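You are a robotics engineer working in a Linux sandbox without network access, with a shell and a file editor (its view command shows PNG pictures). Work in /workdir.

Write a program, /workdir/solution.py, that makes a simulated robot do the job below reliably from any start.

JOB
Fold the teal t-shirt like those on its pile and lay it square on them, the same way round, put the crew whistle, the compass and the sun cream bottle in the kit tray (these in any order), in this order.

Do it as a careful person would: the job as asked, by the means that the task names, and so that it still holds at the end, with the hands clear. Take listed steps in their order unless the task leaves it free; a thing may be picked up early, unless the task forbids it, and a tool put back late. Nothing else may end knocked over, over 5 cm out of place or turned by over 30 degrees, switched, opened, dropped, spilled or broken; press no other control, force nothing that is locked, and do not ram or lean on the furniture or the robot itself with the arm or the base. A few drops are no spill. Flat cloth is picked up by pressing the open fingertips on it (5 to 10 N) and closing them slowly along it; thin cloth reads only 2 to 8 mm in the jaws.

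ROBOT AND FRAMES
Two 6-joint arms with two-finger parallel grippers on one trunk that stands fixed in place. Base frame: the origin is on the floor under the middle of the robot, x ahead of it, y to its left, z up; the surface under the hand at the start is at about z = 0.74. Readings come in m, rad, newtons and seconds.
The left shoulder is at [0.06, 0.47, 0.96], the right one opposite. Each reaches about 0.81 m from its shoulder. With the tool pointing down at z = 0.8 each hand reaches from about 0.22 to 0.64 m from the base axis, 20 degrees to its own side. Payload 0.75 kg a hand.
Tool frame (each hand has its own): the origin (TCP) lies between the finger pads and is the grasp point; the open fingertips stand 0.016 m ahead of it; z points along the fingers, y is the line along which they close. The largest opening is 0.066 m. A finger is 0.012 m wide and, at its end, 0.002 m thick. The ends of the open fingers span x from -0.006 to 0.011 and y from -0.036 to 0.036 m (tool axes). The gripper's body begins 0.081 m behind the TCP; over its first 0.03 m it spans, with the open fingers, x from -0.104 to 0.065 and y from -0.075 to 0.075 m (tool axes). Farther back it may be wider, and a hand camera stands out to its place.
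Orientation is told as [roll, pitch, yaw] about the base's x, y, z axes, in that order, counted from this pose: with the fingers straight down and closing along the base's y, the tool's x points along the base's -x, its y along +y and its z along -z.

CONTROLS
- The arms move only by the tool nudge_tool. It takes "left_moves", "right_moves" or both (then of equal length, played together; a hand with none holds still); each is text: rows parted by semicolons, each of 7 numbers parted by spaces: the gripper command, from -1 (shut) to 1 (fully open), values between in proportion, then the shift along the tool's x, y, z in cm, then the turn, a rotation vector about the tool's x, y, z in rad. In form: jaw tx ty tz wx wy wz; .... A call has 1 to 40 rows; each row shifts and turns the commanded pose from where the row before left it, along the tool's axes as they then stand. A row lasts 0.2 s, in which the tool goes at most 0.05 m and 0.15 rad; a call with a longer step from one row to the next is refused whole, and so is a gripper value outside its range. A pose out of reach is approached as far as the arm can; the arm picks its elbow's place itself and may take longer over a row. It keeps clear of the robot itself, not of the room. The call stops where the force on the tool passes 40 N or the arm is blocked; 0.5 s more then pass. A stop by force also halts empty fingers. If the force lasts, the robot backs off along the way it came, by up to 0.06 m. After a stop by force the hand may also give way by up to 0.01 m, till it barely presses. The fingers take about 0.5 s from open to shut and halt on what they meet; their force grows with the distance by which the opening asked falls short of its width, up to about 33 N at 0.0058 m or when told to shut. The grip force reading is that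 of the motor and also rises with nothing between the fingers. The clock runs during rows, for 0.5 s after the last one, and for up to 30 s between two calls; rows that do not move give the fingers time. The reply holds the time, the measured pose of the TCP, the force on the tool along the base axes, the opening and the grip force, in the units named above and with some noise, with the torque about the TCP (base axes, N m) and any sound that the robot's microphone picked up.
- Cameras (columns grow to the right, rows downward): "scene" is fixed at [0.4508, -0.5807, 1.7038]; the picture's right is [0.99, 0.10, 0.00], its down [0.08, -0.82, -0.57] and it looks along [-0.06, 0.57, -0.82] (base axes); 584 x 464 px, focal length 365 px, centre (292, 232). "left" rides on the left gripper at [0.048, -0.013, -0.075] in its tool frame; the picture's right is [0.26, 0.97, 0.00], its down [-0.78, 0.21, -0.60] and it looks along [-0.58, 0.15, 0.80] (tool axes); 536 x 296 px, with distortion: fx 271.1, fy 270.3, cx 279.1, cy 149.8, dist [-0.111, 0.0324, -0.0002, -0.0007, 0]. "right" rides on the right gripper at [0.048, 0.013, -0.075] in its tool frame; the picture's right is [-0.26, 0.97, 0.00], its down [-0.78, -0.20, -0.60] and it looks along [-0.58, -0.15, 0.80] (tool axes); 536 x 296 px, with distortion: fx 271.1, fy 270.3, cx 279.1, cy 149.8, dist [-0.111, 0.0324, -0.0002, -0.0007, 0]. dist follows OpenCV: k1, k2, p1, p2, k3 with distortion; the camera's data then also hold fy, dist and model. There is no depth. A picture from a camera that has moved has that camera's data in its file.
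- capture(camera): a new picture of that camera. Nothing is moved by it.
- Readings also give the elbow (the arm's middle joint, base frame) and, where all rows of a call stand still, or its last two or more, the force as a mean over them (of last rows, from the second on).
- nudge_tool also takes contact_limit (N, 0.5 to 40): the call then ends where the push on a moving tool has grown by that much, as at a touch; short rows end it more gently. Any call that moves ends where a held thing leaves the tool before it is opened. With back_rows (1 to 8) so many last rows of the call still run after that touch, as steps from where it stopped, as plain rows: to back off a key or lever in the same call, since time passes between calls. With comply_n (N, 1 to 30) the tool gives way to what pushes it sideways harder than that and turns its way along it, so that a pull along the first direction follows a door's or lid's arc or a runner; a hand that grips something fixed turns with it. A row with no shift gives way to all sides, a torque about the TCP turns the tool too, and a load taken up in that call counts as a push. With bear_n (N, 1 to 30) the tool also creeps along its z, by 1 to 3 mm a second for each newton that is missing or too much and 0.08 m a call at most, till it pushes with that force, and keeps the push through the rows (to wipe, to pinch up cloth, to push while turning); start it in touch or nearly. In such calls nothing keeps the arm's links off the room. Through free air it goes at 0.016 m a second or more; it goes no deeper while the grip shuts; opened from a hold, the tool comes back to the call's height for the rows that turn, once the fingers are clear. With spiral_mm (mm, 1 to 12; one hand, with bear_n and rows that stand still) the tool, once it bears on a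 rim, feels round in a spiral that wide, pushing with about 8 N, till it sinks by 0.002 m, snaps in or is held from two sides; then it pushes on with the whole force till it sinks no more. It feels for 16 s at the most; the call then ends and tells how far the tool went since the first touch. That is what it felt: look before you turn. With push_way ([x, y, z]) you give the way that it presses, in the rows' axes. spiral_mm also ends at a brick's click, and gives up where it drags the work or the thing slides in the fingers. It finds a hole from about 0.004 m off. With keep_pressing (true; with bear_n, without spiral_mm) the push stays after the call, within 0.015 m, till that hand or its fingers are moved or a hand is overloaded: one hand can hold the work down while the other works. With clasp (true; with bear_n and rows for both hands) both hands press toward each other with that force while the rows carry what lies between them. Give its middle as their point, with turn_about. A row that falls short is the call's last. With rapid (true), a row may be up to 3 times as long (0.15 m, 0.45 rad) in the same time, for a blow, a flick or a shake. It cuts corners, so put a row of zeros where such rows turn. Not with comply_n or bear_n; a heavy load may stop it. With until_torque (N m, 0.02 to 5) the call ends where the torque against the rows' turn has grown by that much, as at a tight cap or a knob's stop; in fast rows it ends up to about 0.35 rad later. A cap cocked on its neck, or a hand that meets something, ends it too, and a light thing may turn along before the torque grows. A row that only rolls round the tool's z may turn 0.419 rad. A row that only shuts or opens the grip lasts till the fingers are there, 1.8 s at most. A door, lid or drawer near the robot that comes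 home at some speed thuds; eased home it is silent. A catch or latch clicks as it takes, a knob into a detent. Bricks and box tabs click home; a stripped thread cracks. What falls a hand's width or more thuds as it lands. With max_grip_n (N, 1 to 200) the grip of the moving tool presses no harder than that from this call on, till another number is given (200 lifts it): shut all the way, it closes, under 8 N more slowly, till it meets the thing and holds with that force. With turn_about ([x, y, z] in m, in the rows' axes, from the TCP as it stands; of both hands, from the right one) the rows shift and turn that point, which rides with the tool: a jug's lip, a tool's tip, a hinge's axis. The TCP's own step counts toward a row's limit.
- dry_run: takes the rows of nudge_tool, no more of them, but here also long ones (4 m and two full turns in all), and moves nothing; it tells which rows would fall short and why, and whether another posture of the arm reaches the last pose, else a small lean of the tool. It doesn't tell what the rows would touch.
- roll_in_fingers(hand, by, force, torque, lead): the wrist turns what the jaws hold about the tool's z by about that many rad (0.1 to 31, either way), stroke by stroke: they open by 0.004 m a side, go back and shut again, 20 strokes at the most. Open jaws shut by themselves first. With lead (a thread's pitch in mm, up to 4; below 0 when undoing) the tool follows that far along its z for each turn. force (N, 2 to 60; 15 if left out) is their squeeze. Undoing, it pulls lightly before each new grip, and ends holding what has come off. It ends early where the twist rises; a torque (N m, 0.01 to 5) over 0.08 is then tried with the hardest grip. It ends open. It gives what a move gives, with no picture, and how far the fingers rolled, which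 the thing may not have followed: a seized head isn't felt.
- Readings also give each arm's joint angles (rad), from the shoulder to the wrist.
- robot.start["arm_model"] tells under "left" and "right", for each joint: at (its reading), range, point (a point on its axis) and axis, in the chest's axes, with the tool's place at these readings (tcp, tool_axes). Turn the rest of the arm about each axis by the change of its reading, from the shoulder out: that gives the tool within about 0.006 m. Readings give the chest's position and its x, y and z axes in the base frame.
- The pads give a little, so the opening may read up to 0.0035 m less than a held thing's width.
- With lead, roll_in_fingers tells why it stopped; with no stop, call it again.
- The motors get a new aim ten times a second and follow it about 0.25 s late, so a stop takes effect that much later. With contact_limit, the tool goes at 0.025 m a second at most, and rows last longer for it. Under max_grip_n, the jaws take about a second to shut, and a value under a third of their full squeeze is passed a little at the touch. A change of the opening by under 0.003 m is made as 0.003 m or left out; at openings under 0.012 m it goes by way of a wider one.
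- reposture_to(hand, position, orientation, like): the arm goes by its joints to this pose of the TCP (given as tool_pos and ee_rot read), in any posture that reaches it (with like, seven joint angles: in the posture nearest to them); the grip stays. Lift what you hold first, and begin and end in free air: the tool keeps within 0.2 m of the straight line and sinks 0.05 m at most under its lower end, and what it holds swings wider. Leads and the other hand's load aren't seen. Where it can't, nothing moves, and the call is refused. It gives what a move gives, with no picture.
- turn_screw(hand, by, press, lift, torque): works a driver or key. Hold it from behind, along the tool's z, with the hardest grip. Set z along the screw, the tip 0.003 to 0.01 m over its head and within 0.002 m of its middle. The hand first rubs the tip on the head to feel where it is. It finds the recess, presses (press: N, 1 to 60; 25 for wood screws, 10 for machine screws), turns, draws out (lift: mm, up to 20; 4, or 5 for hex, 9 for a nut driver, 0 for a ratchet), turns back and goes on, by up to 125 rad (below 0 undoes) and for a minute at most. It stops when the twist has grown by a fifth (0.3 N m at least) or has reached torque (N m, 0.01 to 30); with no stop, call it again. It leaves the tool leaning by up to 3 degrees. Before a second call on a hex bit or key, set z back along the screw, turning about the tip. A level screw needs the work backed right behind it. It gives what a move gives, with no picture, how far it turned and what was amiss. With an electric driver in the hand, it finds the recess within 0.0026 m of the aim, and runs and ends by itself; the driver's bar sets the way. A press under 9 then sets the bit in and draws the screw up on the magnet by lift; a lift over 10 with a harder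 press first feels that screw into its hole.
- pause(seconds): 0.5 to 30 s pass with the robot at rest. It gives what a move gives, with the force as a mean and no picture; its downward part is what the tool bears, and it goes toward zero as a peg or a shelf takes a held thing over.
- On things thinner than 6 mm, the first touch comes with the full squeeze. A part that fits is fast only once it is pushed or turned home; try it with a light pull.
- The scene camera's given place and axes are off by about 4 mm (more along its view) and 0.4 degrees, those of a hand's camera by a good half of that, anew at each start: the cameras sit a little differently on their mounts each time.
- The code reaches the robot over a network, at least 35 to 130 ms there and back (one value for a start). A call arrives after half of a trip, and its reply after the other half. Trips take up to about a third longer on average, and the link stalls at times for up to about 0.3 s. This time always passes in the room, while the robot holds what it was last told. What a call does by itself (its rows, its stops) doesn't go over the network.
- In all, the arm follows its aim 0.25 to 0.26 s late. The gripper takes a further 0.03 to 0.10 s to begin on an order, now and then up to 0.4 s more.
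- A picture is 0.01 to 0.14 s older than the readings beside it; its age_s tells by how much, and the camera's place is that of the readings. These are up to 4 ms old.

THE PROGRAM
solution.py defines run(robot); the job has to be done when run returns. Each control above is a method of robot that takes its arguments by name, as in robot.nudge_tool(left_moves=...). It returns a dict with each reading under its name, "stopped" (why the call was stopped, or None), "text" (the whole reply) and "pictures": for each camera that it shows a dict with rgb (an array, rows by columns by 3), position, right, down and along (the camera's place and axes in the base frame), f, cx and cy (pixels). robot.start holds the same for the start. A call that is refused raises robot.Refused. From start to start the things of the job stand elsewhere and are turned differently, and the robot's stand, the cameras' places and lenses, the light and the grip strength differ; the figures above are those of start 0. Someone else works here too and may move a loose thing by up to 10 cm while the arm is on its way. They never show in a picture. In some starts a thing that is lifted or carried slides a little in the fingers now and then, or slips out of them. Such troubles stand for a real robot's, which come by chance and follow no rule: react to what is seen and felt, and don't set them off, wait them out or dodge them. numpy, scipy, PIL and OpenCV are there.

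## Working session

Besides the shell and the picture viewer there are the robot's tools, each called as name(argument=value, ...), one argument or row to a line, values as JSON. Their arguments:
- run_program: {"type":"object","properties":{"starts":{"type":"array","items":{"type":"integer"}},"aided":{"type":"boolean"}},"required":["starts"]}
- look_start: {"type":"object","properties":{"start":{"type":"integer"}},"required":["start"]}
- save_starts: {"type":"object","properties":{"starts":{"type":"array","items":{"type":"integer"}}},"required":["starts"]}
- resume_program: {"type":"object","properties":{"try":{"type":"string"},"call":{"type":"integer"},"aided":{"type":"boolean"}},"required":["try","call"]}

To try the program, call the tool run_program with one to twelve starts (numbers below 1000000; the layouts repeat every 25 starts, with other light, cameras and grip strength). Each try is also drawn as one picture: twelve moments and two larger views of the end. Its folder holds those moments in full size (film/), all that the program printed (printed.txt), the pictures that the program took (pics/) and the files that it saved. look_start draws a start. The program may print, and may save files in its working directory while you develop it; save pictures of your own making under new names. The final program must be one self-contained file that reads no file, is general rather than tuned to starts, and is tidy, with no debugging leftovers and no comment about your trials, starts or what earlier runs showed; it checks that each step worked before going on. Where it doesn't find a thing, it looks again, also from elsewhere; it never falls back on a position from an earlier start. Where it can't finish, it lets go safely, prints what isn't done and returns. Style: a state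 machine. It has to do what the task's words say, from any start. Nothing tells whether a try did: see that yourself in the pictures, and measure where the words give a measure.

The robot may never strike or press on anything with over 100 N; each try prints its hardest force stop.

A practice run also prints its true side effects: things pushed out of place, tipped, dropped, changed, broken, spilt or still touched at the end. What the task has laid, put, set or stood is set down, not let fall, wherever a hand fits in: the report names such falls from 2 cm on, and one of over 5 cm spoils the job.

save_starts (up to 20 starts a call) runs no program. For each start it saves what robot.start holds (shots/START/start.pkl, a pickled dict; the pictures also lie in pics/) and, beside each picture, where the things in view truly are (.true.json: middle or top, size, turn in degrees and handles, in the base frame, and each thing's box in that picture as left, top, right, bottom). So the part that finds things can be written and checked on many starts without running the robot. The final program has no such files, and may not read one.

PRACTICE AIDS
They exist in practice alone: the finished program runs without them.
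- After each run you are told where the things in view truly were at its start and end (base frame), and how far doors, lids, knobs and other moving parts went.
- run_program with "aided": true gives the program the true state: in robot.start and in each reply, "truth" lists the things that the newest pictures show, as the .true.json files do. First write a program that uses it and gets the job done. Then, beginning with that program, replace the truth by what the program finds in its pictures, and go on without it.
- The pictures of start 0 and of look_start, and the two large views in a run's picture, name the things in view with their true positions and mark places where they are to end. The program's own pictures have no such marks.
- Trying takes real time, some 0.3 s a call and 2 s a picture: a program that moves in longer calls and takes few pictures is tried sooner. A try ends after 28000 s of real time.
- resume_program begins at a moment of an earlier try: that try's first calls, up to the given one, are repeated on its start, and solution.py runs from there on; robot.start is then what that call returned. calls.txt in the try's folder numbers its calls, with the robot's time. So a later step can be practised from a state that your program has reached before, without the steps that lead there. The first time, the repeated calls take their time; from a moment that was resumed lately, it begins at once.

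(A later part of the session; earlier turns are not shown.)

run_program(
  starts=[800,801,802,803,804,805,806,807,808,809,810,811],
)

```text
start 800: the program ran to its end; ended at 282 s after 163 calls; force stops 0; side effects: none; picture: runs/049_start800/film.png
truly, at the start (base frame, m): teal t-shirt middle [0.461, 0.05, 0.742], its own corners (two of the hem, then the upper outer ends) [[0.229, -0.117, 0.742], [0.23, 0.216, 0.742], [0.576, 0.302, 0.743], [0.576, -0.203, 0.743]], the middle of its top edge [0.664, 0.05, 0.742], 100% lying open; crew whistle middle [0.371, 0.589, 0.75], turned -113.0 degrees; kit tray top [0.376, 0.354, 0.744], turned -97.0 degrees; compass middle [0.272, 0.612, 0.749], turned 41.0 degrees; sun cream bottle middle [0.575, -0.424, 0.783], turned 8.0 degrees; kit tray middle [0.376, 0.354, 0.757], turned -97.0 degrees; folded teal t-shirt middle [0.389, -0.347, 0.771], turned -77.0 degrees; folded teal t-shirt middle [0.387, -0.338, 0.75], turned -79.0 degrees
truly, at the end (base frame, m): teal t-shirt middle [0.382, -0.355, 0.795], its own corners (two of the hem, then the upper outer ends) [[0.455, -0.306, 0.792], [0.456, -0.35, 0.792], [0.422, -0.329, 0.786], [0.413, -0.358, 0.8]], the middle of its top edge [0.492, -0.327, 0.783], 27% lying open; crew whistle middle [0.392, 0.32, 0.754], turned 172.0 degrees; kit tray top [0.375, 0.358, 0.744], turned -95.0 degrees; compass middle [0.396, 0.386, 0.753], turned 125.0 degrees; sun cream bottle middle [0.339, 0.374, 0.765], turned -78.0 degrees; folded teal t-shirt middle [0.389, -0.349, 0.771], turned -76.0 degrees; kit tray middle [0.375, 0.358, 0.757], turned -95.0 degrees; folded teal t-shirt middle [0.388, -0.338, 0.75], turned -79.0 degrees
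pass_on: the sun cream bottle met something on its way down
The job is done.

start 801: the program ran to its end; ended at 283 s after 161 calls; force stops 0; side effects: none; picture: runs/049_start801/film.png
truly, at the start (base frame, m): teal t-shirt middle [0.461, 0.05, 0.742], its own corners (two of the hem, then the upper outer ends) [[0.229, -0.117, 0.742], [0.23, 0.216, 0.742], [0.576, 0.302, 0.743], [0.576, -0.203, 0.743]], the middle of its top edge [0.664, 0.05, 0.742], 100% lying open; crew whistle middle [0.237, 0.548, 0.75], turned -21.0 degrees; kit tray top [0.319, 0.339, 0.744], turned -88.0 degrees; compass middle [0.388, 0.487, 0.749], turned 152.0 degrees; sun cream bottle middle [0.611, -0.25, 0.783], turned -87.0 degrees; kit tray middle [0.319, 0.339, 0.757], turned -88.0 degrees; folded teal t-shirt middle [0.337, -0.302, 0.771], turned -91.0 degrees; folded teal t-shirt middle [0.336, -0.301, 0.75], turned -94.0 degrees
truly, at the end (base frame, m): teal t-shirt middle [0.327, -0.302, 0.795], its own corners (two of the hem, then the upper outer ends) [[0.404, -0.273, 0.791], [0.396, -0.324, 0.794], [0.374, -0.256, 0.791], [0.358, -0.363, 0.803]], the middle of its top edge [0.44, -0.311, 0.783], 27% lying open; crew whistle middle [0.345, 0.308, 0.754], turned 2.0 degrees; kit tray top [0.319, 0.339, 0.744], turned -88.0 degrees; compass middle [0.336, 0.371, 0.753], turned 68.0 degrees; sun cream bottle middle [0.281, 0.347, 0.787], turned 4.0 degrees; kit tray middle [0.319, 0.339, 0.757], turned -88.0 degrees; folded teal t-shirt middle [0.337, -0.302, 0.771], turned -91.0 degrees; folded teal t-shirt middle [0.336, -0.301, 0.75], turned -94.0 degrees
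The job is done.

start 802: the program ran to its end; ended at 294 s after 163 calls; force stops 0; side effects: none; picture: runs/049_start802/film.png
truly, at the start (base frame, m): teal t-shirt middle [0.461, 0.05, 0.742], its own corners (two of the hem, then the upper outer ends) [[0.229, -0.117, 0.742], [0.23, 0.216, 0.742], [0.576, 0.302, 0.743], [0.576, -0.203, 0.743]], the middle of its top edge [0.664, 0.05, 0.742], 100% lying open; crew whistle middle [0.455, 0.477, 0.75], turned 179.0 degrees; kit tray top [0.309, 0.404, 0.744], turned -83.0 degrees; compass middle [0.462, 0.535, 0.749], turned -172.0 degrees; sun cream bottle middle [0.626, -0.336, 0.783], turned 150.0 degrees; kit tray middle [0.309, 0.404, 0.757], turned -83.0 degrees; folded teal t-shirt middle [0.367, -0.329, 0.771], turned -104.0 degrees; folded teal t-shirt middle [0.365, -0.327, 0.75], turned -107.0 degrees
truly, at the end (base frame, m): teal t-shirt middle [0.362, -0.321, 0.795], its own corners (two of the hem, then the upper outer ends) [[0.451, -0.321, 0.792], [0.442, -0.366, 0.794], [0.383, -0.31, 0.792], [0.364, -0.353, 0.803]], the middle of its top edge [0.464, -0.351, 0.783], 27% lying open; crew whistle middle [0.335, 0.368, 0.754], turned -173.0 degrees; kit tray top [0.315, 0.404, 0.744], turned -83.0 degrees; compass middle [0.331, 0.432, 0.753], turned 101.0 degrees; sun cream bottle middle [0.279, 0.401, 0.787], turned -176.0 degrees; kit tray middle [0.315, 0.404, 0.757], turned -83.0 degrees; folded teal t-shirt middle [0.367, -0.329, 0.771], turned -104.0 degrees; folded teal t-shirt middle [0.365, -0.327, 0.75], turned -107.0 degrees
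pick_up: the fingers missed the compass
The job is done.

start 803: the program ran to its end; ended at 296 s after 167 calls; force stops 0; side effects: none; picture: runs/049_start803/film.png
truly, at the start (base frame, m): teal t-shirt middle [0.461, 0.05, 0.742], its own corners (two of the hem, then the upper outer ends) [[0.229, -0.117, 0.742], [0.23, 0.216, 0.742], [0.576, 0.302, 0.743], [0.576, -0.203, 0.743]], the middle of its top edge [0.664, 0.05, 0.742], 100% lying open; crew whistle middle [0.507, 0.326, 0.75], turned 82.0 degrees; kit tray top [0.343, 0.382, 0.744], turned -59.0 degrees; compass middle [0.321, 0.531, 0.749], turned 176.0 degrees; sun cream bottle middle [0.547, -0.288, 0.783], turned -130.0 degrees; kit tray middle [0.343, 0.382, 0.757], turned -59.0 degrees; folded teal t-shirt middle [0.346, -0.318, 0.771], turned -88.0 degrees; folded teal t-shirt middle [0.345, -0.315, 0.75], turned -91.0 degrees
truly, at the end (base frame, m): teal t-shirt middle [0.341, -0.326, 0.794], its own corners (two of the hem, then the upper outer ends) [[0.419, -0.299, 0.79], [0.421, -0.346, 0.793], [0.379, -0.305, 0.788], [0.36, -0.365, 0.795]], the middle of its top edge [0.454, -0.32, 0.783], 28% lying open; crew whistle middle [0.38, 0.369, 0.754], turned 33.0 degrees; kit tray top [0.343, 0.382, 0.744], turned -59.0 degrees; compass middle [0.342, 0.419, 0.753], turned 104.0 degrees; sun cream bottle middle [0.309, 0.367, 0.787], turned -150.0 degrees; kit tray middle [0.343, 0.382, 0.757], turned -59.0 degrees; folded teal t-shirt middle [0.346, -0.318, 0.771], turned -88.0 degrees; folded teal t-shirt middle [0.345, -0.315, 0.75], turned -91.0 degrees
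pick_up: the fingers missed the compass
The job is done.

start 804: the program ran to its end; ended at 290 s after 160 calls; force stops 0; side effects: none; picture: runs/049_start804/film.png
truly, at the start (base frame, m): teal t-shirt middle [0.461, 0.05, 0.742], its own corners (two of the hem, then the upper outer ends) [[0.229, -0.117, 0.742], [0.23, 0.216, 0.742], [0.576, 0.302, 0.743], [0.576, -0.203, 0.743]], the middle of its top edge [0.664, 0.05, 0.742], 100% lying open; crew whistle middle [0.497, 0.569, 0.75], turned -150.0 degrees; kit tray top [0.394, 0.371, 0.744], turned -74.0 degrees; compass middle [0.239, 0.449, 0.749], turned 18.0 degrees; sun cream bottle middle [0.566, -0.258, 0.783], turned 113.0 degrees; kit tray middle [0.394, 0.371, 0.757], turned -74.0 degrees; folded teal t-shirt middle [0.353, -0.288, 0.771], turned -89.0 degrees; folded teal t-shirt middle [0.351, -0.285, 0.75], turned -91.0 degrees
truly, at the end (base frame, m): teal t-shirt middle [0.345, -0.291, 0.794], its own corners (two of the hem, then the upper outer ends) [[0.42, -0.254, 0.791], [0.428, -0.3, 0.793], [0.382, -0.289, 0.788], [0.38, -0.334, 0.795]], the middle of its top edge [0.457, -0.284, 0.783], 28% lying open; crew whistle middle [0.429, 0.344, 0.754], turned -165.0 degrees; kit tray top [0.394, 0.371, 0.744], turned -74.0 degrees; compass middle [0.406, 0.405, 0.753], turned -80.0 degrees; sun cream bottle middle [0.363, 0.363, 0.787], turned -164.0 degrees; kit tray middle [0.394, 0.371, 0.757], turned -74.0 degrees; folded teal t-shirt middle [0.353, -0.288, 0.771], turned -89.0 degrees; folded teal t-shirt middle [0.351, -0.285, 0.75], turned -91.0 degrees
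The job is done.

start 805: the program ran to its end; ended at 277 s after 153 calls; force stops 0; side effects: none; picture: runs/049_start805/film.png
truly, at the start (base frame, m): teal t-shirt middle [0.461, 0.05, 0.742], its own corners (two of the hem, then the upper outer ends) [[0.229, -0.117, 0.742], [0.23, 0.216, 0.742], [0.576, 0.302, 0.743], [0.576, -0.203, 0.743]], the middle of its top edge [0.664, 0.05, 0.742], 100% lying open; crew whistle middle [0.578, 0.361, 0.75], turned -48.0 degrees; kit tray top [0.316, 0.346, 0.744], turned -89.0 degrees; compass middle [0.392, 0.502, 0.749], turned 116.0 degrees; sun cream bottle middle [0.645, -0.343, 0.783], turned -10.0 degrees; kit tray middle [0.316, 0.346, 0.757], turned -89.0 degrees; folded teal t-shirt middle [0.357, -0.295, 0.771], turned -99.0 degrees; folded teal t-shirt middle [0.355, -0.297, 0.75], turned -101.0 degrees
truly, at the end (base frame, m): teal t-shirt middle [0.346, -0.289, 0.796], its own corners (two of the hem, then the upper outer ends) [[0.423, -0.262, 0.792], [0.416, -0.309, 0.796], [0.402, -0.258, 0.793], [0.382, -0.339, 0.804]], the middle of its top edge [0.457, -0.303, 0.793], 26% lying open; crew whistle middle [0.34, 0.312, 0.754], turned 3.0 degrees; kit tray top [0.316, 0.346, 0.744], turned -89.0 degrees; compass middle [0.334, 0.373, 0.753], turned 26.0 degrees; sun cream bottle middle [0.28, 0.348, 0.787], turned 0.0 degrees; kit tray middle [0.316, 0.346, 0.757], turned -89.0 degrees; folded teal t-shirt middle [0.357, -0.295, 0.771], turned -99.0 degrees; folded teal t-shirt middle [0.355, -0.297, 0.75], turned -101.0 degrees
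The job is done.

start 806: the program ran to its end; ended at 283 s after 155 calls; force stops 0; side effects: none; picture: runs/049_start806/film.png
truly, at the start (base frame, m): teal t-shirt middle [0.461, 0.05, 0.742], its own corners (two of the hem, then the upper outer ends) [[0.229, -0.117, 0.742], [0.23, 0.216, 0.742], [0.576, 0.302, 0.743], [0.576, -0.203, 0.743]], the middle of its top edge [0.664, 0.05, 0.742], 100% lying open; crew whistle middle [0.445, 0.542, 0.75], turned -91.0 degrees; kit tray top [0.394, 0.361, 0.744], turned -84.0 degrees; compass middle [0.28, 0.527, 0.749], turned -58.0 degrees; sun cream bottle middle [0.636, -0.304, 0.783], turned -4.0 degrees; kit tray middle [0.394, 0.361, 0.757], turned -84.0 degrees; folded teal t-shirt middle [0.357, -0.309, 0.771], turned -97.0 degrees; folded teal t-shirt middle [0.355, -0.312, 0.75], turned -99.0 degrees
truly, at the end (base frame, m): teal t-shirt middle [0.351, -0.305, 0.794], its own corners (two of the hem, then the upper outer ends) [[0.423, -0.282, 0.792], [0.416, -0.32, 0.792], [0.403, -0.267, 0.795], [0.381, -0.356, 0.798]], the middle of its top edge [0.468, -0.319, 0.783], 28% lying open; crew whistle middle [0.418, 0.323, 0.754], turned -174.0 degrees; kit tray top [0.394, 0.36, 0.744], turned -84.0 degrees; compass middle [0.411, 0.387, 0.753], turned -142.0 degrees; sun cream bottle middle [0.364, 0.357, 0.787], turned 6.0 degrees; kit tray middle [0.394, 0.36, 0.757], turned -84.0 degrees; folded teal t-shirt middle [0.357, -0.309, 0.771], turned -97.0 degrees; folded teal t-shirt middle [0.355, -0.312, 0.75], turned -99.0 degrees
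The job is done.

start 807: the program ran to its end; ended at 289 s after 152 calls; force stops 0; side effects: none; picture: runs/049_start807/film.png
truly, at the start (base frame, m): teal t-shirt middle [0.461, 0.05, 0.742], its own corners (two of the hem, then the upper outer ends) [[0.229, -0.117, 0.742], [0.23, 0.216, 0.742], [0.576, 0.302, 0.743], [0.576, -0.203, 0.743]], the middle of its top edge [0.664, 0.05, 0.742], 100% lying open; crew whistle middle [0.577, 0.355, 0.75], turned -175.0 degrees; kit tray top [0.316, 0.36, 0.744], turned -91.0 degrees; compass middle [0.41, 0.532, 0.749], turned 24.0 degrees; sun cream bottle middle [0.609, -0.262, 0.783], turned -82.0 degrees; kit tray middle [0.316, 0.36, 0.757], turned -91.0 degrees; folded teal t-shirt middle [0.353, -0.32, 0.771], turned -83.0 degrees; folded teal t-shirt middle [0.353, -0.313, 0.75], turned -86.0 degrees
truly, at the end (base frame, m): teal t-shirt middle [0.343, -0.325, 0.794], its own corners (two of the hem, then the upper outer ends) [[0.41, -0.279, 0.79], [0.411, -0.339, 0.792], [0.38, -0.281, 0.791], [0.388, -0.365, 0.798]], the middle of its top edge [0.46, -0.317, 0.783], 29% lying open; crew whistle middle [0.334, 0.325, 0.754], turned 180.0 degrees; kit tray top [0.317, 0.36, 0.744], turned -91.0 degrees; compass middle [0.334, 0.389, 0.753], turned -62.0 degrees; sun cream bottle middle [0.279, 0.36, 0.787], turned 1.0 degrees; kit tray middle [0.317, 0.36, 0.757], turned -91.0 degrees; folded teal t-shirt middle [0.353, -0.32, 0.771], turned -83.0 degrees; folded teal t-shirt middle [0.353, -0.313, 0.75], turned -86.0 degrees
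The job is done.

start 808: the program ran to its end; ended at 273 s after 151 calls; force stops 0; side effects: none; picture: runs/049_start808/film.png
truly, at the start (base frame, m): teal t-shirt middle [0.461, 0.05, 0.742], its own corners (two of the hem, then the upper outer ends) [[0.229, -0.117, 0.742], [0.23, 0.216, 0.742], [0.576, 0.302, 0.743], [0.576, -0.203, 0.743]], the middle of its top edge [0.664, 0.05, 0.742], 100% lying open; crew whistle middle [0.322, 0.481, 0.75], turned -80.0 degrees; kit tray top [0.389, 0.345, 0.744], turned -89.0 degrees; compass middle [0.257, 0.536, 0.749], turned 58.0 degrees; sun cream bottle middle [0.593, -0.311, 0.783], turned 176.0 degrees; kit tray middle [0.389, 0.345, 0.757], turned -89.0 degrees; folded teal t-shirt middle [0.401, -0.34, 0.771], turned -100.0 degrees; folded teal t-shirt middle [0.399, -0.341, 0.75], turned -103.0 degrees
truly, at the end (base frame, m): teal t-shirt middle [0.392, -0.34, 0.795], its own corners (two of the hem, then the upper outer ends) [[0.479, -0.332, 0.792], [0.469, -0.375, 0.791], [0.413, -0.334, 0.786], [0.4, -0.361, 0.795]], the middle of its top edge [0.5, -0.357, 0.783], 27% lying open; crew whistle middle [0.411, 0.318, 0.754], turned -2.0 degrees; kit tray top [0.387, 0.351, 0.744], turned -88.0 degrees; compass middle [0.401, 0.383, 0.753], turned -27.0 degrees; sun cream bottle middle [0.353, 0.349, 0.787], turned -176.0 degrees; folded teal t-shirt middle [0.401, -0.341, 0.771], turned -100.0 degrees; kit tray middle [0.387, 0.351, 0.757], turned -88.0 degrees; folded teal t-shirt middle [0.399, -0.341, 0.75], turned -103.0 degrees
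The job is done.

start 809: the program ran to its end; ended at 286 s after 157 calls; force stops 0; side effects: none; picture: runs/049_start809/film.png
truly, at the start (base frame, m): teal t-shirt middle [0.461, 0.05, 0.742], its own corners (two of the hem, then the upper outer ends) [[0.23, -0.117, 0.742], [0.23, 0.216, 0.742], [0.576, 0.302, 0.743], [0.576, -0.202, 0.743]], the middle of its top edge [0.664, 0.05, 0.742], 100% lying open; crew whistle middle [0.267, 0.516, 0.75], turned -11.0 degrees; kit tray top [0.363, 0.368, 0.744], turned -123.0 degrees; compass middle [0.332, 0.638, 0.749], turned 39.0 degrees; sun cream bottle middle [0.577, -0.354, 0.783], turned 83.0 degrees; kit tray middle [0.363, 0.368, 0.757], turned -123.0 degrees; folded teal t-shirt middle [0.352, -0.295, 0.771], turned -100.0 degrees; folded teal t-shirt middle [0.35, -0.296, 0.75], turned -103.0 degrees
truly, at the end (base frame, m): teal t-shirt middle [0.342, -0.296, 0.794], its own corners (two of the hem, then the upper outer ends) [[0.429, -0.282, 0.791], [0.415, -0.334, 0.79], [0.376, -0.292, 0.787], [0.37, -0.345, 0.795]], the middle of its top edge [0.453, -0.316, 0.783], 27% lying open; crew whistle middle [0.365, 0.321, 0.754], turned -37.0 degrees; kit tray top [0.363, 0.368, 0.744], turned -123.0 degrees; compass middle [0.398, 0.384, 0.753], turned 94.0 degrees; sun cream bottle middle [0.333, 0.386, 0.787], turned -34.0 degrees; kit tray middle [0.363, 0.368, 0.757], turned -123.0 degrees; folded teal t-shirt middle [0.351, -0.298, 0.771], turned -100.0 degrees; folded teal t-shirt middle [0.35, -0.296, 0.75], turned -103.0 degrees
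The job is done.

start 810: the program ran to its end; ended at 283 s after 162 calls; force stops 0; side effects: none; picture: runs/049_start810/film.png
truly, at the start (base frame, m): teal t-shirt middle [0.411, 0.05, 0.742], its own corners (two of the hem, then the upper outer ends) [[0.179, -0.117, 0.742], [0.18, 0.216, 0.742], [0.526, 0.302, 0.743], [0.526, -0.203, 0.743]], the middle of its top edge [0.614, 0.05, 0.742], 100% lying open; crew whistle middle [0.306, 0.505, 0.75], turned -61.0 degrees; kit tray top [0.274, 0.337, 0.744], turned -87.0 degrees; compass middle [0.448, 0.361, 0.749], turned -50.0 degrees; sun cream bottle middle [0.591, -0.23, 0.783], turned 27.0 degrees; kit tray middle [0.274, 0.337, 0.757], turned -87.0 degrees; folded teal t-shirt middle [0.313, -0.321, 0.771], turned -74.0 degrees; folded teal t-shirt middle [0.312, -0.314, 0.75], turned -76.0 degrees
truly, at the end (base frame, m): teal t-shirt middle [0.312, -0.333, 0.796], its own corners (two of the hem, then the upper outer ends) [[0.382, -0.287, 0.791], [0.396, -0.324, 0.795], [0.34, -0.309, 0.787], [0.334, -0.362, 0.795]], the middle of its top edge [0.419, -0.311, 0.783], 26% lying open; crew whistle middle [0.302, 0.3, 0.754], turned 3.0 degrees; kit tray top [0.274, 0.337, 0.744], turned -87.0 degrees; compass middle [0.295, 0.369, 0.753], turned -135.0 degrees; sun cream bottle middle [0.241, 0.337, 0.787], turned 1.0 degrees; folded teal t-shirt middle [0.313, -0.321, 0.771], turned -74.0 degrees; kit tray middle [0.274, 0.337, 0.757], turned -87.0 degrees; folded teal t-shirt middle [0.312, -0.314, 0.75], turned -76.0 degrees
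The job is done.

start 811: the program ran to its end; ended at 305 s after 165 calls; force stops 0; side effects: none; picture: runs/049_start811/film.png
truly, at the start (base frame, m): teal t-shirt middle [0.461, 0.05, 0.742], its own corners (two of the hem, then the upper outer ends) [[0.229, -0.117, 0.742], [0.23, 0.216, 0.742], [0.576, 0.302, 0.743], [0.576, -0.203, 0.743]], the middle of its top edge [0.664, 0.05, 0.742], 100% lying open; crew whistle middle [0.504, 0.405, 0.75], turned -114.0 degrees; kit tray top [0.307, 0.371, 0.744], turned -94.0 degrees; compass middle [0.401, 0.532, 0.749], turned -59.0 degrees; sun cream bottle middle [0.62, -0.298, 0.783], turned 171.0 degrees; kit tray middle [0.307, 0.371, 0.757], turned -94.0 degrees; folded teal t-shirt middle [0.387, -0.32, 0.771], turned -92.0 degrees; folded teal t-shirt middle [0.385, -0.319, 0.75], turned -95.0 degrees
truly, at the end (base frame, m): teal t-shirt middle [0.382, -0.322, 0.795], its own corners (two of the hem, then the upper outer ends) [[0.461, -0.303, 0.796], [0.452, -0.347, 0.792], [0.426, -0.285, 0.792], [0.413, -0.374, 0.8]], the middle of its top edge [0.479, -0.315, 0.783], 27% lying open; crew whistle middle [0.322, 0.335, 0.754], turned 177.0 degrees; kit tray top [0.307, 0.371, 0.744], turned -94.0 degrees; compass middle [0.327, 0.397, 0.753], turned 20.0 degrees; sun cream bottle middle [0.267, 0.378, 0.787], turned 176.0 degrees; kit tray middle [0.307, 0.371, 0.757], turned -94.0 degrees; folded teal t-shirt middle [0.387, -0.32, 0.771], turned -92.0 degrees; folded teal t-shirt middle [0.385, -0.319, 0.75], turned -95.0 degrees
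pick_up: the fingers missed the compass
The job is done.
```

```bash
cd /workdir; ls runs | tail -15; ls runs/049_start800 runs/049_start800/pics | head -100; cat runs/049_start800/printed.txt; cmp solution.py dev/final_049.py && echo same; wc solution.py
```

```text
048_start771
048_start773
048_start795
049_start800
049_start801
049_start802
049_start803
049_start804
049_start805
049_start806
049_start807
049_start808
049_start809
049_start810
049_start811
runs/049_start800:
calls.txt
film
film.png
pics
printed.txt
solution.py

runs/049_start800/pics:
000_left.json
000_left.png
000_right.json
000_right.png
000_scene.json
000_scene.png
002_scene.json
002_scene.png
004_left.json
004_left.png
005_right.json
005_right.png
008_left.json
008_left.png
009_right.json
009_right.png
011_left.json
011_left.png
012_right.json
012_right.png
015_left.json
015_left.png
016_right.json
016_right.png
038_left.json
038_left.png
039_right.json
039_right.png
057_left.json
057_left.png
059_right.json
059_right.png
075_right.json
075_right.png
078_right.json
078_right.png
093_right.json
093_right.png
095_right.json
095_right.png
106_right.json
106_right.png
109_left.json
109_left.png
111_left.json
111_left.png
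114_left.json
114_left.png
126_left.json
126_left.png
128_left.json
128_left.png
130_left.json
130_left.png
142_left.json
142_left.png
144_right.json
144_right.png
147_right.json
147_right.png
173_left.json
173_left.png
175_right.json
175_right.png
179_left.json
179_left.png
190_left.json
190_left.png
pass_on: the sun cream bottle met something on its way down
The job is done.
same
 1497  8904 74449 solution.py
```

View /workdir/runs/049_start800/film.png

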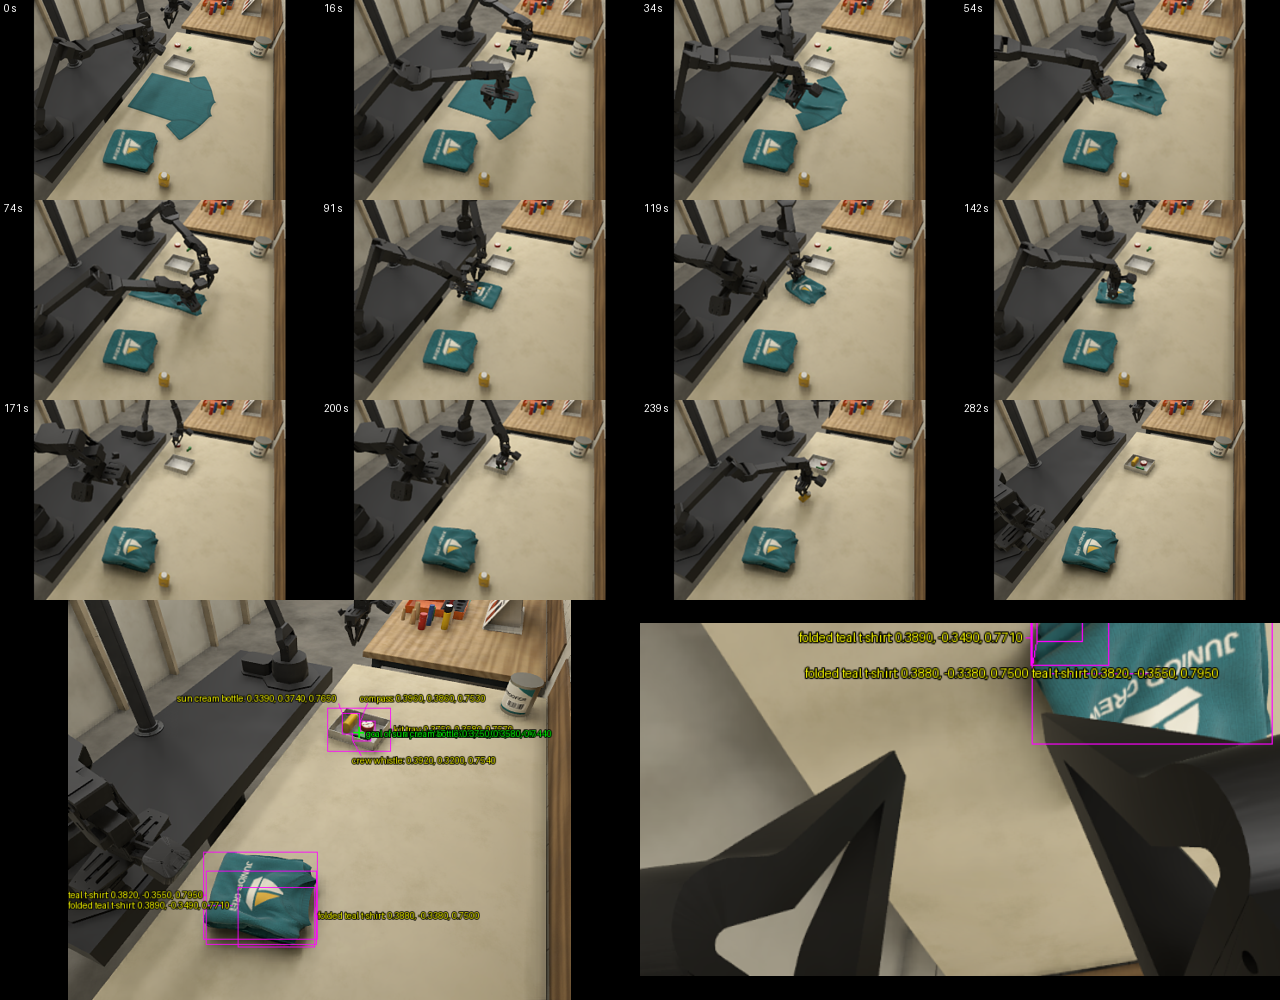

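```bash
cd /workdir; cat solution.py | sed -n 1,520p
```

```text
"""Folds the teal t-shirt onto its pile, then packs the compass, the whistle and the sun cream in the kit tray.

The shirt lies face down with its collar away from the robot. Its outline first serves to calibrate the cameras and
the arms. Its sides are then folded in and its shoulders brought over to the hem, and the packet is swung round on
the table and drawn onto the pile. The small things are found by colour and silhouette; one that the tray's hand
cannot reach is passed on by way of the middle of the table.
"""
import math
from collections import Counter

import cv2
import numpy as np
from scipy.spatial.transform import Rotation

TABLE = 0.74
FINGERTIP = 0.016                      # fingertips ahead of the TCP
OPEN = 0.066
HANDS = ('left', 'right')
SIDE = {'left': 1, 'right': -1}
DOWN = np.diag([-1.0, 1.0, -1.0])      # the tool's axes with the fingers straight down


class Failed(Exception):
    """A step cannot be done."""


# ---------------------------------------------------------------- geometry

def turn(vector):
    return cv2.Rodrigues(np.asarray(vector, float))[0]


def turn_of(matrix):
    return Rotation.from_matrix(matrix).as_rotvec()


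def heading(angle):
    return np.array([math.cos(angle), math.sin(angle)])


def wrap(angle, period=2 * math.pi):
    return (angle + period / 2) % period - period / 2


def unit(vectors):
    return vectors / (np.linalg.norm(vectors, axis=-1, keepdims=True) + 1e-12)


def tool_axes(yaw, lean):
    return turn([lean[1], -lean[0], 0.0]) @ turn([0.0, 0.0, yaw]) @ DOWN


class Frame:
    """A frame on the table: u runs along its heading, v to the left of that."""

    def __init__(self, origin, angle):
        self.origin, self.angle = np.array(origin, float), float(angle)
        self.u, self.v = heading(angle), heading(angle + math.pi / 2)

    def at(self, u, v):
        return self.origin + u * self.u + v * self.v

    def world(self, points):
        return self.origin + np.asarray(points) @ np.array([self.u, self.v])

    def local(self, points):
        return (np.asarray(points)[..., :2] - self.origin) @ np.array([self.u, self.v]).T

    def moved(self, u=0.0, v=0.0, angle=0.0):
        return Frame(self.at(u, v), self.angle + angle)


class Pose:
    """A hand's aim: the point between its fingertips, its yaw, where its fingers lean to (rad) and its gap."""

    def __init__(self, xy, z, yaw=0.0, lean=(0.0, 0.0), gap=0.0):
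        self.xy, self.z, self.yaw, self.lean, self.gap = np.array(xy, float), z, yaw, np.array(lean, float), gap

    @property
    def point(self):
        return np.r_[self.xy, self.z]

    @property
    def axes(self):
        return tool_axes(self.yaw, self.lean)

    def but(self, by=(0.0, 0.0), up=0.0, **changes):
        pose = Pose(**{**vars(self), **changes})
        pose.xy += by
        pose.z += up
        return pose

    def shifted(self, vector):
        """The pose shifted along the tool's own axes."""
        x, y, z = self.axes @ vector
        return self.but(by=(x, y), up=z)

    def toward(self, other, part):
        return Pose(**{name: mine + (vars(other)[name] - mine) * part for name, mine in vars(self).items()})


# ---------------------------------------------------------------- arms

class Arm:
    """One arm's kinematics. It turns poses into rows, allowing for the joints' offsets, friction and sag."""

    JOINTS = [0, 1, 3, 4, 5, 6]

    def __init__(self, name, start):
        model, chest = start['arm_model'][name], np.array(start['chest position'])
        self.name, self.side = name, SIDE[name]
        self.home_angles = np.array(model['at'])[self.JOINTS]
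        self.pivots = np.array(model['point'])[self.JOINTS] + chest
        self.joint_axes = unit(np.array(model['axis'])[self.JOINTS])
        self.home_tcp = np.array(model['tcp']) + chest
        self.home_axes = Rotation.from_matrix(np.array(model['tool_axes']).T).as_matrix()
        self.shoulder = self.pivots[1]
        self.offsets = np.zeros(6)     # true joint angles less their readings
        self.play = np.zeros(6)        # which way each joint last moved, -1 to 1
        self.read(start)
        self.goal = Pose(self.tip[:2], self.tip[2], gap=self.gap if self.gap > 0.012 else 0.0)
        self.stand()

    def read(self, reply):
        self.readings = np.array(reply[self.name + '_joint angles'])[self.JOINTS]
        self.force = np.array(reply.get(self.name + '_mean force', reply[self.name + '_force']))
        self.gap = reply[self.name + '_finger_gap']
        self.told_tcp = np.array(reply[self.name + '_tool_pos'])
        self.told_axes = Rotation.from_euler('xyz', reply[self.name + '_ee_rot']).as_matrix() @ DOWN
        tcp, self.axes, _ = self.forward(self.readings + self.offsets)
        self.tip = tcp + FINGERTIP * self.axes[:, 2]

    def forward(self, angles):
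        """The TCP, the tool's axes and the Jacobian."""
        rotation, shift, axes, pivots = np.eye(3), np.zeros(3), [], []
        for axis, pivot, angle in zip(self.joint_axes, self.pivots, angles - self.home_angles):
            axes.append(rotation @ axis)
            pivots.append(rotation @ pivot + shift)
            step = turn(axis * angle)
            shift, rotation = shift + rotation @ (pivot - step @ pivot), rotation @ step
        tcp, axes = rotation @ self.home_tcp + shift, np.array(axes)
        return tcp, rotation @ self.home_axes, np.vstack([np.cross(axes, tcp - np.array(pivots)).T, axes.T])

    def inverse(self, pose, begin):
        """The joint angles near these that give a pose; the same ones if it is out of reach."""
        (tcp, axes), angles = self.place(pose), begin
        for _ in range(20):
            at, now, jacobian = self.forward(angles)
            error = np.r_[tcp - at, turn_of(axes @ now.T)]
            if np.abs(error).max() < 2e-5:
                return angles
            angles = angles + np.linalg.solve(jacobian.T @ jacobian + 1e-5 * np.eye(6), jacobian.T @ error)
        return begin

    def radius(self, xy):
        return float(np.linalg.norm(xy[:2] - self.shoulder[:2]))

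    def give(self, xy):
        """How far the hand yields for each newton that it presses down with."""
        return self.radius(xy) ** 2 / 360

    def margins(self, tip, axes):
        """The reach that the arm has to spare, and how far its wrist is from the straight posture where it would flip."""
        upper, fore, hand = 0.3059, 0.3, 0.2 + FINGERTIP
        wrist = tip - hand * axes[:, 2] - self.shoulder
        span = np.linalg.norm(wrist)
        rise = math.asin(wrist[2] / span)
        raised = math.acos(np.clip((upper ** 2 + span ** 2 - fore ** 2) / (2 * upper * span), -1, 1))
        fore_dip = math.asin(upper / fore * min(0.98, math.sin(raised))) - rise
        bend = math.atan2(-axes[2, 2], axes[:2, 2] @ unit(wrist[:2])) - fore_dip
        return min(0.592 - span, 0.1 * (rise + raised - 0.21)), bend - 0.22

    def leaning(self, pose):
        """The pose with the fingers leant outward as far as the reach needs, but never so far that the wrist is straight."""
        outward = unit(pose.xy - self.shoulder[:2])

        def way_to_lean(tilt):
            reach, bend = self.margins(pose.point, tool_axes(pose.yaw, pose.lean + outward * tilt))
            return -1 if bend < 0 else int(reach < 0)

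        way, bad, good = way_to_lean(0.0), 0.0, 0.0
        while way and way_to_lean(good) == way and abs(good) < 0.9:
            bad, good = good, good + 0.1 * way
        while abs(good - bad) > 1e-3:
            middle = (bad + good) / 2
            bad, good = (middle, good) if way_to_lean(middle) == way else (bad, middle)
        return pose.but(lean=pose.lean + outward * good)

    def place(self, pose):
        """The TCP and the tool's axes for a pose."""
        axes = self.leaning(pose).axes
        return pose.point - FINGERTIP * axes[:, 2], axes

    def friction(self, xy):
        return np.array([0.0032, 0.011 + 0.018 * self.radius(xy), 0.0105, 0.0025, 0.0045, 0.004])

    def command_for(self, xy):
        sag = np.array([0.0, 0.048 * self.radius(xy), 0.008, 0.0, 0.0, 0.0])
        return self.forward(self.angles - self.offsets + self.friction(xy) * self.play - sag)[:2]

    def settle(self):
        """Takes the command to be the one under which the arm would rest where it is."""
        self.angles = self.readings + self.offsets
        self.command = self.command_for(self.tip)

    def stand(self):
        """Makes the present pose the goal, as after a stop."""
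        self.play[:] = 0
        self.settle()
        lean = unit(self.axes[:2, 2]) * math.acos(min(1.0, -self.axes[2, 2]))
        level = tool_axes(0.0, lean).T @ self.axes
        yaw = self.goal.yaw + wrap(-math.atan2(level[1, 0], level[0, 0]) - self.goal.yaw)
        self.goal = Pose(self.tip[:2], self.tip[2], yaw, lean, self.goal.gap)

    def steps_to(self, pose, step):
        places = [self.place(self.goal.toward(pose, part)) for part in np.linspace(0, 1, 7)]
        longest = max(max(np.linalg.norm(b[0] - a[0]) / step, np.linalg.norm(turn_of(a[1].T @ b[1])) / 0.13)
                      for a, b in zip(places, places[1:]))
        return max(1, math.ceil(6 * longest))

    def aim(self, pose):
        angles = self.inverse(pose, self.angles)
        self.play = np.clip(self.play + (angles - self.angles) / (0.3 * self.friction(pose.xy)), -1, 1)
        self.angles, self.goal = angles, pose
        return self.command_for(pose.xy)

    def rows_needed(self, command):
        return max(1, math.ceil(max(np.linalg.norm(command[0] - self.command[0]) / 0.0495,
                                    np.linalg.norm(turn_of(self.command[1].T @ command[1])) / 0.149)))

    def rows(self, command, count):
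        tcp, axes = self.command
        shift, spin = (command[0] - tcp) / count, turn_of(axes.T @ command[1]) / count
        self.command = command
        jaw = np.clip(2 * self.goal.gap / OPEN - 1, -1, 1)
        return ['%.3f %.4f %.4f %.4f %.5f %.5f %.5f' % (jaw, *(100 * shift @ axes @ turn(spin * i)), *spin)
                for i in range(count)]


# ---------------------------------------------------------------- pictures

class View:
    """A picture and the place of its camera. A hand's camera is placed through the joint readings."""

    def __init__(self, camera, picture, arm, errors):
        self.camera, self.rgb, self.arm = camera, np.asarray(picture['rgb']), arm
        self.lens = np.array([[picture['f'], 0, picture['cx']],
                              [0, picture.get('fy', picture['f']), picture['cy']], [0, 0, 1.0]])
        self.distortion = np.array(picture.get('dist', np.zeros(5)), float)
        self.mount = np.array(picture['position'])
        self.mount_axes = np.array([picture['right'], picture['down'], picture['along']]).T
        if arm:
            self.readings = arm.readings
            self.mount = arm.told_axes.T @ (self.mount - arm.told_tcp)
            self.mount_axes = arm.told_axes.T @ self.mount_axes
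        self.position, self.axes = self.placed(errors)

    def placed(self, errors):
        """The camera's place and axes, given its mount's turn and shift and, on a hand, the joints' offsets."""
        position, axes = self.mount + errors[3:6], turn(errors[:3]) @ self.mount_axes
        if not self.arm:
            return position, axes
        tcp, tool, _ = self.arm.forward(self.readings + errors[6:])
        return tcp + tool @ position, tool @ axes

    def rays(self, pixels):
        """Directions in the camera's own axes."""
        pixels = np.asarray(pixels, float).reshape(-1, 1, 2) + 0.5
        flat = cv2.undistortPoints(pixels, self.lens, self.distortion).reshape(-1, 2)
        return np.c_[flat, np.ones(len(flat))]

    def on_level(self, pixels, z):
        return meet_level(self.position, self.rays(pixels) @ self.axes.T, z)

    def project(self, points):
        """Pixels; those of points far outside the field of view are put off the picture."""
        seen = (np.asarray(points, float) - self.position) @ self.axes
        depth = np.maximum(seen[..., 2], 1e-4)
        x, y = np.clip(seen[..., 0] / depth, -2, 2), np.clip(seen[..., 1] / depth, -2, 2)
        k1, k2, p1, p2, k3 = self.distortion
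        r2 = x * x + y * y
        gain = np.where(r2 < 2.5, 1 + r2 * (k1 + r2 * (k2 + r2 * k3)), 1.0)
        x, y = x * gain + 2 * p1 * x * y + p2 * (r2 + 2 * x * x), y * gain + p1 * (r2 + 2 * y * y) + 2 * p2 * x * y
        return np.stack([x, y], -1) * self.lens.diagonal()[:2] + self.lens[:2, 2] - 0.5

    def sample(self, image, xy, z):
        """The image's values at a grid of places on a level; 0 where they are out of view."""
        pixels = self.project(np.dstack([xy, np.full(xy.shape[:2], z)])).astype(np.float32)
        return cv2.remap(image, pixels[..., 0], pixels[..., 1], cv2.INTER_LINEAR)


def meet_level(position, rays, z):
    return position[:2] + rays[:, :2] * ((z - position[2]) / np.minimum(rays[:, 2], -1e-3))[:, None]


def grid(frame, u_range, v_range, cell):
    u, v = np.meshgrid(np.arange(*u_range, cell), np.arange(*v_range, cell), indexing='ij')
    return frame.world(np.dstack([u, v]))


def square(size):
    return np.ones((size, size), np.uint8)


# ---------------------------------------------------------------- the robot

class Rig:
    """Moves the hands through poses and takes pictures."""

    def __init__(self, robot):
        self.robot = robot
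        self.arms = {hand: Arm(hand, robot.start) for hand in HANDS}
        self.errors = {'scene': np.zeros(6), 'left': np.zeros(12), 'right': np.zeros(12)}
        self.reply = robot.start

    def take(self, reply):
        for arm in self.arms.values():
            arm.read(reply)
        self.reply = reply
        return reply

    def correct(self, errors):
        self.errors = errors
        for hand, arm in self.arms.items():
            arm.offsets = errors[hand][6:]
            arm.read(self.reply)
            arm.settle()
            arm.goal = arm.goal.but(xy=arm.tip[:2], z=arm.tip[2])

    def look(self, camera):
        picture = self.robot.capture(camera=camera)['pictures'][camera]
        return View(camera, picture, self.arms.get(camera), self.errors[camera])

    def move(self, paths, step=0.04, loaded=False, may_stop=False, **options):
        """Takes each hand through its list of poses, in time with the other. False if it stopped and may."""
        arms = [self.arms[hand] for hand in paths]
        rows = {hand: [] for hand in paths}
        for i in range(max(map(len, paths.values()))):
            legs = [(arm, arm.goal, path[min(i, len(path) - 1)]) for arm, path in zip(arms, paths.values())]
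            steps = max(arm.steps_to(end, step) for arm, _, end in legs)
            for j in range(1, steps + 1):
                commands = [arm.aim(begin.toward(end, j / steps)) for arm, begin, end in legs]
                count = max(arm.rows_needed(command) for arm, command in zip(arms, commands))
                for arm, command in zip(arms, commands):
                    rows[arm.name] += arm.rows(command, count)
        stopped = short = None
        for i in range(0, len(rows[arms[0].name]), 40):
            moves = {hand + '_moves': '; '.join(rows[hand][i:i + 40]) for hand in paths}
            try:
                reply = self.take(self.robot.nudge_tool(**moves, **options))
                stopped, short = reply['stopped'], 'out of reach' in reply['text']
            except self.robot.Refused as refusal:
                stopped = str(refusal)
            if stopped or short:
                break
        for arm in arms:
            if stopped or short and not loaded:
                arm.stand()
            elif not loaded:
                arm.settle()
        if stopped and not may_stop:
            raise Failed('a move was stopped: ' + stopped)
        return not (stopped or short)

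    def lower(self, hand, z):
        """Lowers a hand to a height, or till it touches. Short plain steps tell the joints' friction from a touch."""
        arm = self.arms[hand]
        for _ in range(3):
            self.move({hand: [arm.goal.but(z=max(z, arm.tip[2] - 0.003))]}, may_stop=True)
            if arm.force[2] > 12:
                break
            below = arm.goal.but(xy=arm.tip[:2], z=z)
            if self.move({hand: [below]}, step=0.005, may_stop=True, contact_limit=11) or arm.tip[2] < z + 0.006:
                break

    def grip(self, hands, gap):
        """Opens or shuts the fingers, and waits till they are there."""
        for hand in hands:
            self.arms[hand].goal = self.arms[hand].goal.but(gap=gap)
        self.take(self.robot.nudge_tool(**{hand + '_moves': '%.3f 0 0 0 0 0 0' % min(1, 2 * gap / OPEN - 1) for hand in hands}))

    def clears_body(self, hand, pose):
        """Whether the controller would take the hand straight to the pose."""
        arm = self.arms[hand]
        halfway = arm.inverse(arm.goal.toward(pose, 0.5), arm.angles)
        tcp, axes = arm.forward(arm.inverse(pose, halfway) - arm.offsets)[:2]
        row = '%.3f %.3f %.3f %.3f %.4f %.4f %.4f' % (2 * pose.gap / OPEN - 1, *(100 * (tcp - arm.told_tcp) @ arm.told_axes),
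                                                      *turn_of(arm.told_axes.T @ axes))
        return 'body' not in self.robot.dry_run(**{hand + '_moves': row})['text']

    def nearer_hand(self, xy):
        return min(HANDS, key=lambda hand: self.arms[hand].radius(xy))

    def look_down(self, hand, xy, z, yaw=None):
        """A picture of a place on the table from a hand's camera at about this height, between the open fingers."""
        arm = self.arms[hand]
        yaw = arm.side * math.pi / 2 if yaw is None else yaw
        camera, sight = np.array([0.048, -0.013 * arm.side, -0.075 - FINGERTIP]), (-0.44, 0.143 * arm.side, 1.0)
        pose = Pose(xy, z - 0.1, yaw, -0.41 * heading(yaw) - 0.13 * arm.side * heading(yaw + math.pi / 2), OPEN)
        for _ in range(8):
            axes = arm.place(pose)[1]
            pose = pose.but(by=0.4 * (xy - meet_level(pose.point + axes @ camera, (axes @ sight)[None], TABLE)[0]))
        self.move({hand: [arm.goal.but(z=max(0.92, arm.goal.z)), pose]})
        return self.look(hand)

    def park(self, hands=HANDS):
        """Lifts the hands and takes them to their own sides."""
        paths = {}
        for hand in hands:
            goal, parked = self.arms[hand].goal, Pose((0.30, 0.5 * SIDE[hand]), 0.98, gap=0.036)
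            if np.linalg.norm(goal.point - parked.point) > 0.01:
                paths[hand] = [goal.but(z=max(0.92, goal.z)), parked]
        if paths:
            self.move(paths)

    def make_room(self, hand):
        """Parks the other hand if it is near the middle of the table."""
        self.park([other for other in HANDS if other != hand and self.arms[other].goal.xy[1] * SIDE[other] < 0.3])

    def let_go_safely(self):
        """Lowers whatever a hand holds till it touches, opens the hand with its fingertips off the table and lifts it."""
        for hand, arm in self.arms.items():
            arm.stand()
            if arm.tip[2] < TABLE + 0.004:
                self.move({hand: [arm.goal.but(z=TABLE + 0.008)]}, may_stop=True)
            elif arm.goal.gap == 0 and arm.gap > 0.001 and arm.tip[2] > TABLE + 0.025:
                self.lower(hand, TABLE + 0.008)
            self.grip([hand], min(OPEN, max(0.036, arm.gap + 0.012)))
            self.move({hand: [arm.goal.but(z=max(0.92, arm.goal.z))]}, may_stop=True)

# ---------------------------------------------------------------- seeing the shirt

CLOTH = TABLE + 0.003                  # the height of the flat shirt's outline
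HALF_OUTLINE = np.array([(0.0, 0.0), (0.0, 0.1665), (0.263, 0.1663), (0.2476, 0.2034), (0.3424, 0.2626),
                         (0.4005, 0.1632), (0.4458, 0.0513), (0.435, 0.0)])     # from the hem's middle to the neck's
OUTLINE = np.vstack([HALF_OUTLINE[1:], HALF_OUTLINE[-2:0:-1] * (1, -1)])


def cloth_and_table(view):
    """Masks of the teal cloth, of the bare table and of what is dark, as the robot is."""
    red, green, blue = cv2.GaussianBlur(view.rgb, (0, 0), 0.6).astype(np.float32).transpose(2, 0, 1)
    light = (red + green + blue) / 3 + 1
    teal = ((green + blue) / 2 - red) / light
    cloth = (teal > 0.3) & (light > 28) & (blue > 0.72 * green)
    table = (teal < 0.08) & (red > 75) & (red > blue)
    dark = (teal < 0.3) & (light < 48)
    return cloth.astype(np.uint8), table.astype(np.uint8), dark.astype(np.uint8)


def cloth_edge(view):
    """Pixels where the cloth borders on the table, and the outward direction at each."""
    cloth, table, dark = cloth_and_table(view)
    clear = (cv2.dilate(table, square(7)) > 0) & (cv2.dilate(cv2.erode(dark, square(3)), square(9)) == 0)
    clear[:4] = clear[-4:] = clear[:, :4] = clear[:, -4:] = False
    rims = [rim[:, 0] for rim in cv2.findContours(cloth, cv2.RETR_EXTERNAL, cv2.CHAIN_APPROX_NONE)[0] if len(rim) > 40]
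    pixels = np.vstack(rims + [np.zeros((1, 2), int)])
    pixels = pixels[clear[pixels[:, 1], pixels[:, 0]]]
    if len(pixels) == 0:
        return np.zeros((0, 2)), np.zeros((0, 2))
    red = view.rgb[..., 0].astype(np.float32)
    outward = unit(np.stack(np.gradient(cv2.GaussianBlur(red, (0, 0), 1.5))[::-1], -1)[pixels[:, 1], pixels[:, 0]])
    along = np.arange(-3, 4.1, 0.5)
    probes = (pixels[:, None] + outward[:, None] * along[:, None]).astype(np.float32)
    rise = np.clip(np.diff(cv2.remap(red, probes[..., 0], probes[..., 1], cv2.INTER_LINEAR)), 0, None) ** 2
    return pixels + outward * (rise @ (along[1:] - 0.25) / (rise.sum(1) + 1e-6))[:, None], outward


def cloth_outline(view, z=CLOTH):
    """The cloth's edge laid on a level: pixels, places and outward normals."""
    pixels, outward = cloth_edge(view)
    if len(pixels) == 0:
        return pixels, pixels, pixels
    places = view.on_level(pixels, z)
    tangents = unit(view.on_level(pixels + outward[:, ::-1] * (1, -1), z) - places)
    normals = tangents[:, ::-1] * (1, -1)
    normals *= np.sign(((view.on_level(pixels + outward, z) - places) * normals).sum(1))[:, None]
    return pixels, places, normals


def match_outline(points, normals, outline):
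    """For each point, the nearest side of the outline that faces its way: distance, a point on it, its normal."""
    sides = np.roll(outline, -1, 0) - outline
    facing = unit(sides)[:, ::-1] * (-1, 1)
    offsets = points[:, None] - outline
    part = np.clip((offsets * sides).sum(-1) / (sides * sides).sum(-1), 0, 1)
    distance = np.linalg.norm(offsets - part[..., None] * sides, axis=-1) + (normals @ facing.T < 0.7)
    nearest = distance.argmin(1)
    return distance.min(1), outline[nearest], facing[nearest]


def find_shape(view, outline, z, most_turn, low, high):
    """The frame in which an outline covers the cloth best, looked for between two corners on the table, or None."""
    cloth, table, _ = cloth_and_table(view)
    cell, margin = 0.005, 0.03 - outline.min(0)
    pattern = np.zeros(np.ceil((outline.max(0) + margin + 0.03) / cell).astype(int), np.uint8)
    cv2.fillPoly(pattern, [np.round((outline + margin)[:, ::-1] / cell).astype(np.int32)], 1)
    pattern = 2.0 * pattern.astype(np.float32) - cv2.dilate(pattern, square(9))
    best, found = 0.35 * np.abs(pattern).sum(), None
    for angle in np.arange(-most_turn, most_turn + 0.01, 0.07):
        places = grid(Frame((0.45, 0.0), angle), (-0.75, 0.75), (-0.9, 0.9), cell)
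        seen = view.sample(cloth.astype(np.float32) - table, places, z) * ((places > low) & (places < high)).all(-1)
        _, score, _, (column, row) = cv2.minMaxLoc(cv2.matchTemplate(seen, pattern, cv2.TM_CCORR))
        if score > best:
            best, found = score, Frame(places[row, column], angle).moved(*margin)
    return found


def calibrate(views, shirt):
    """Fits the shirt's frame, the cameras' mounts and the joints' offsets to the shirt's outline in all views.

    Gives the frame, the errors by camera, and the share of each camera's edge that fits.
    """
    spread = np.r_[[0.1] * 3, [0.007] * 3, [0.004] * 3,
                   np.tile(np.r_[[0.005] * 3, [0.0025] * 3, 0.02, 0.012, 0.01, 0.06, 0.02, 0.04], 2)]
    spans = {'scene': np.arange(3, 9), 'left': np.arange(9, 21), 'right': np.arange(21, 33)}
    shots = []
    for view in views:
        pixels, places, normals = cloth_outline(view)
        normals = normals @ np.array([shirt.u, shirt.v]).T
        keep = match_outline(shirt.local(places), normals, OUTLINE)[0] < 0.04
```

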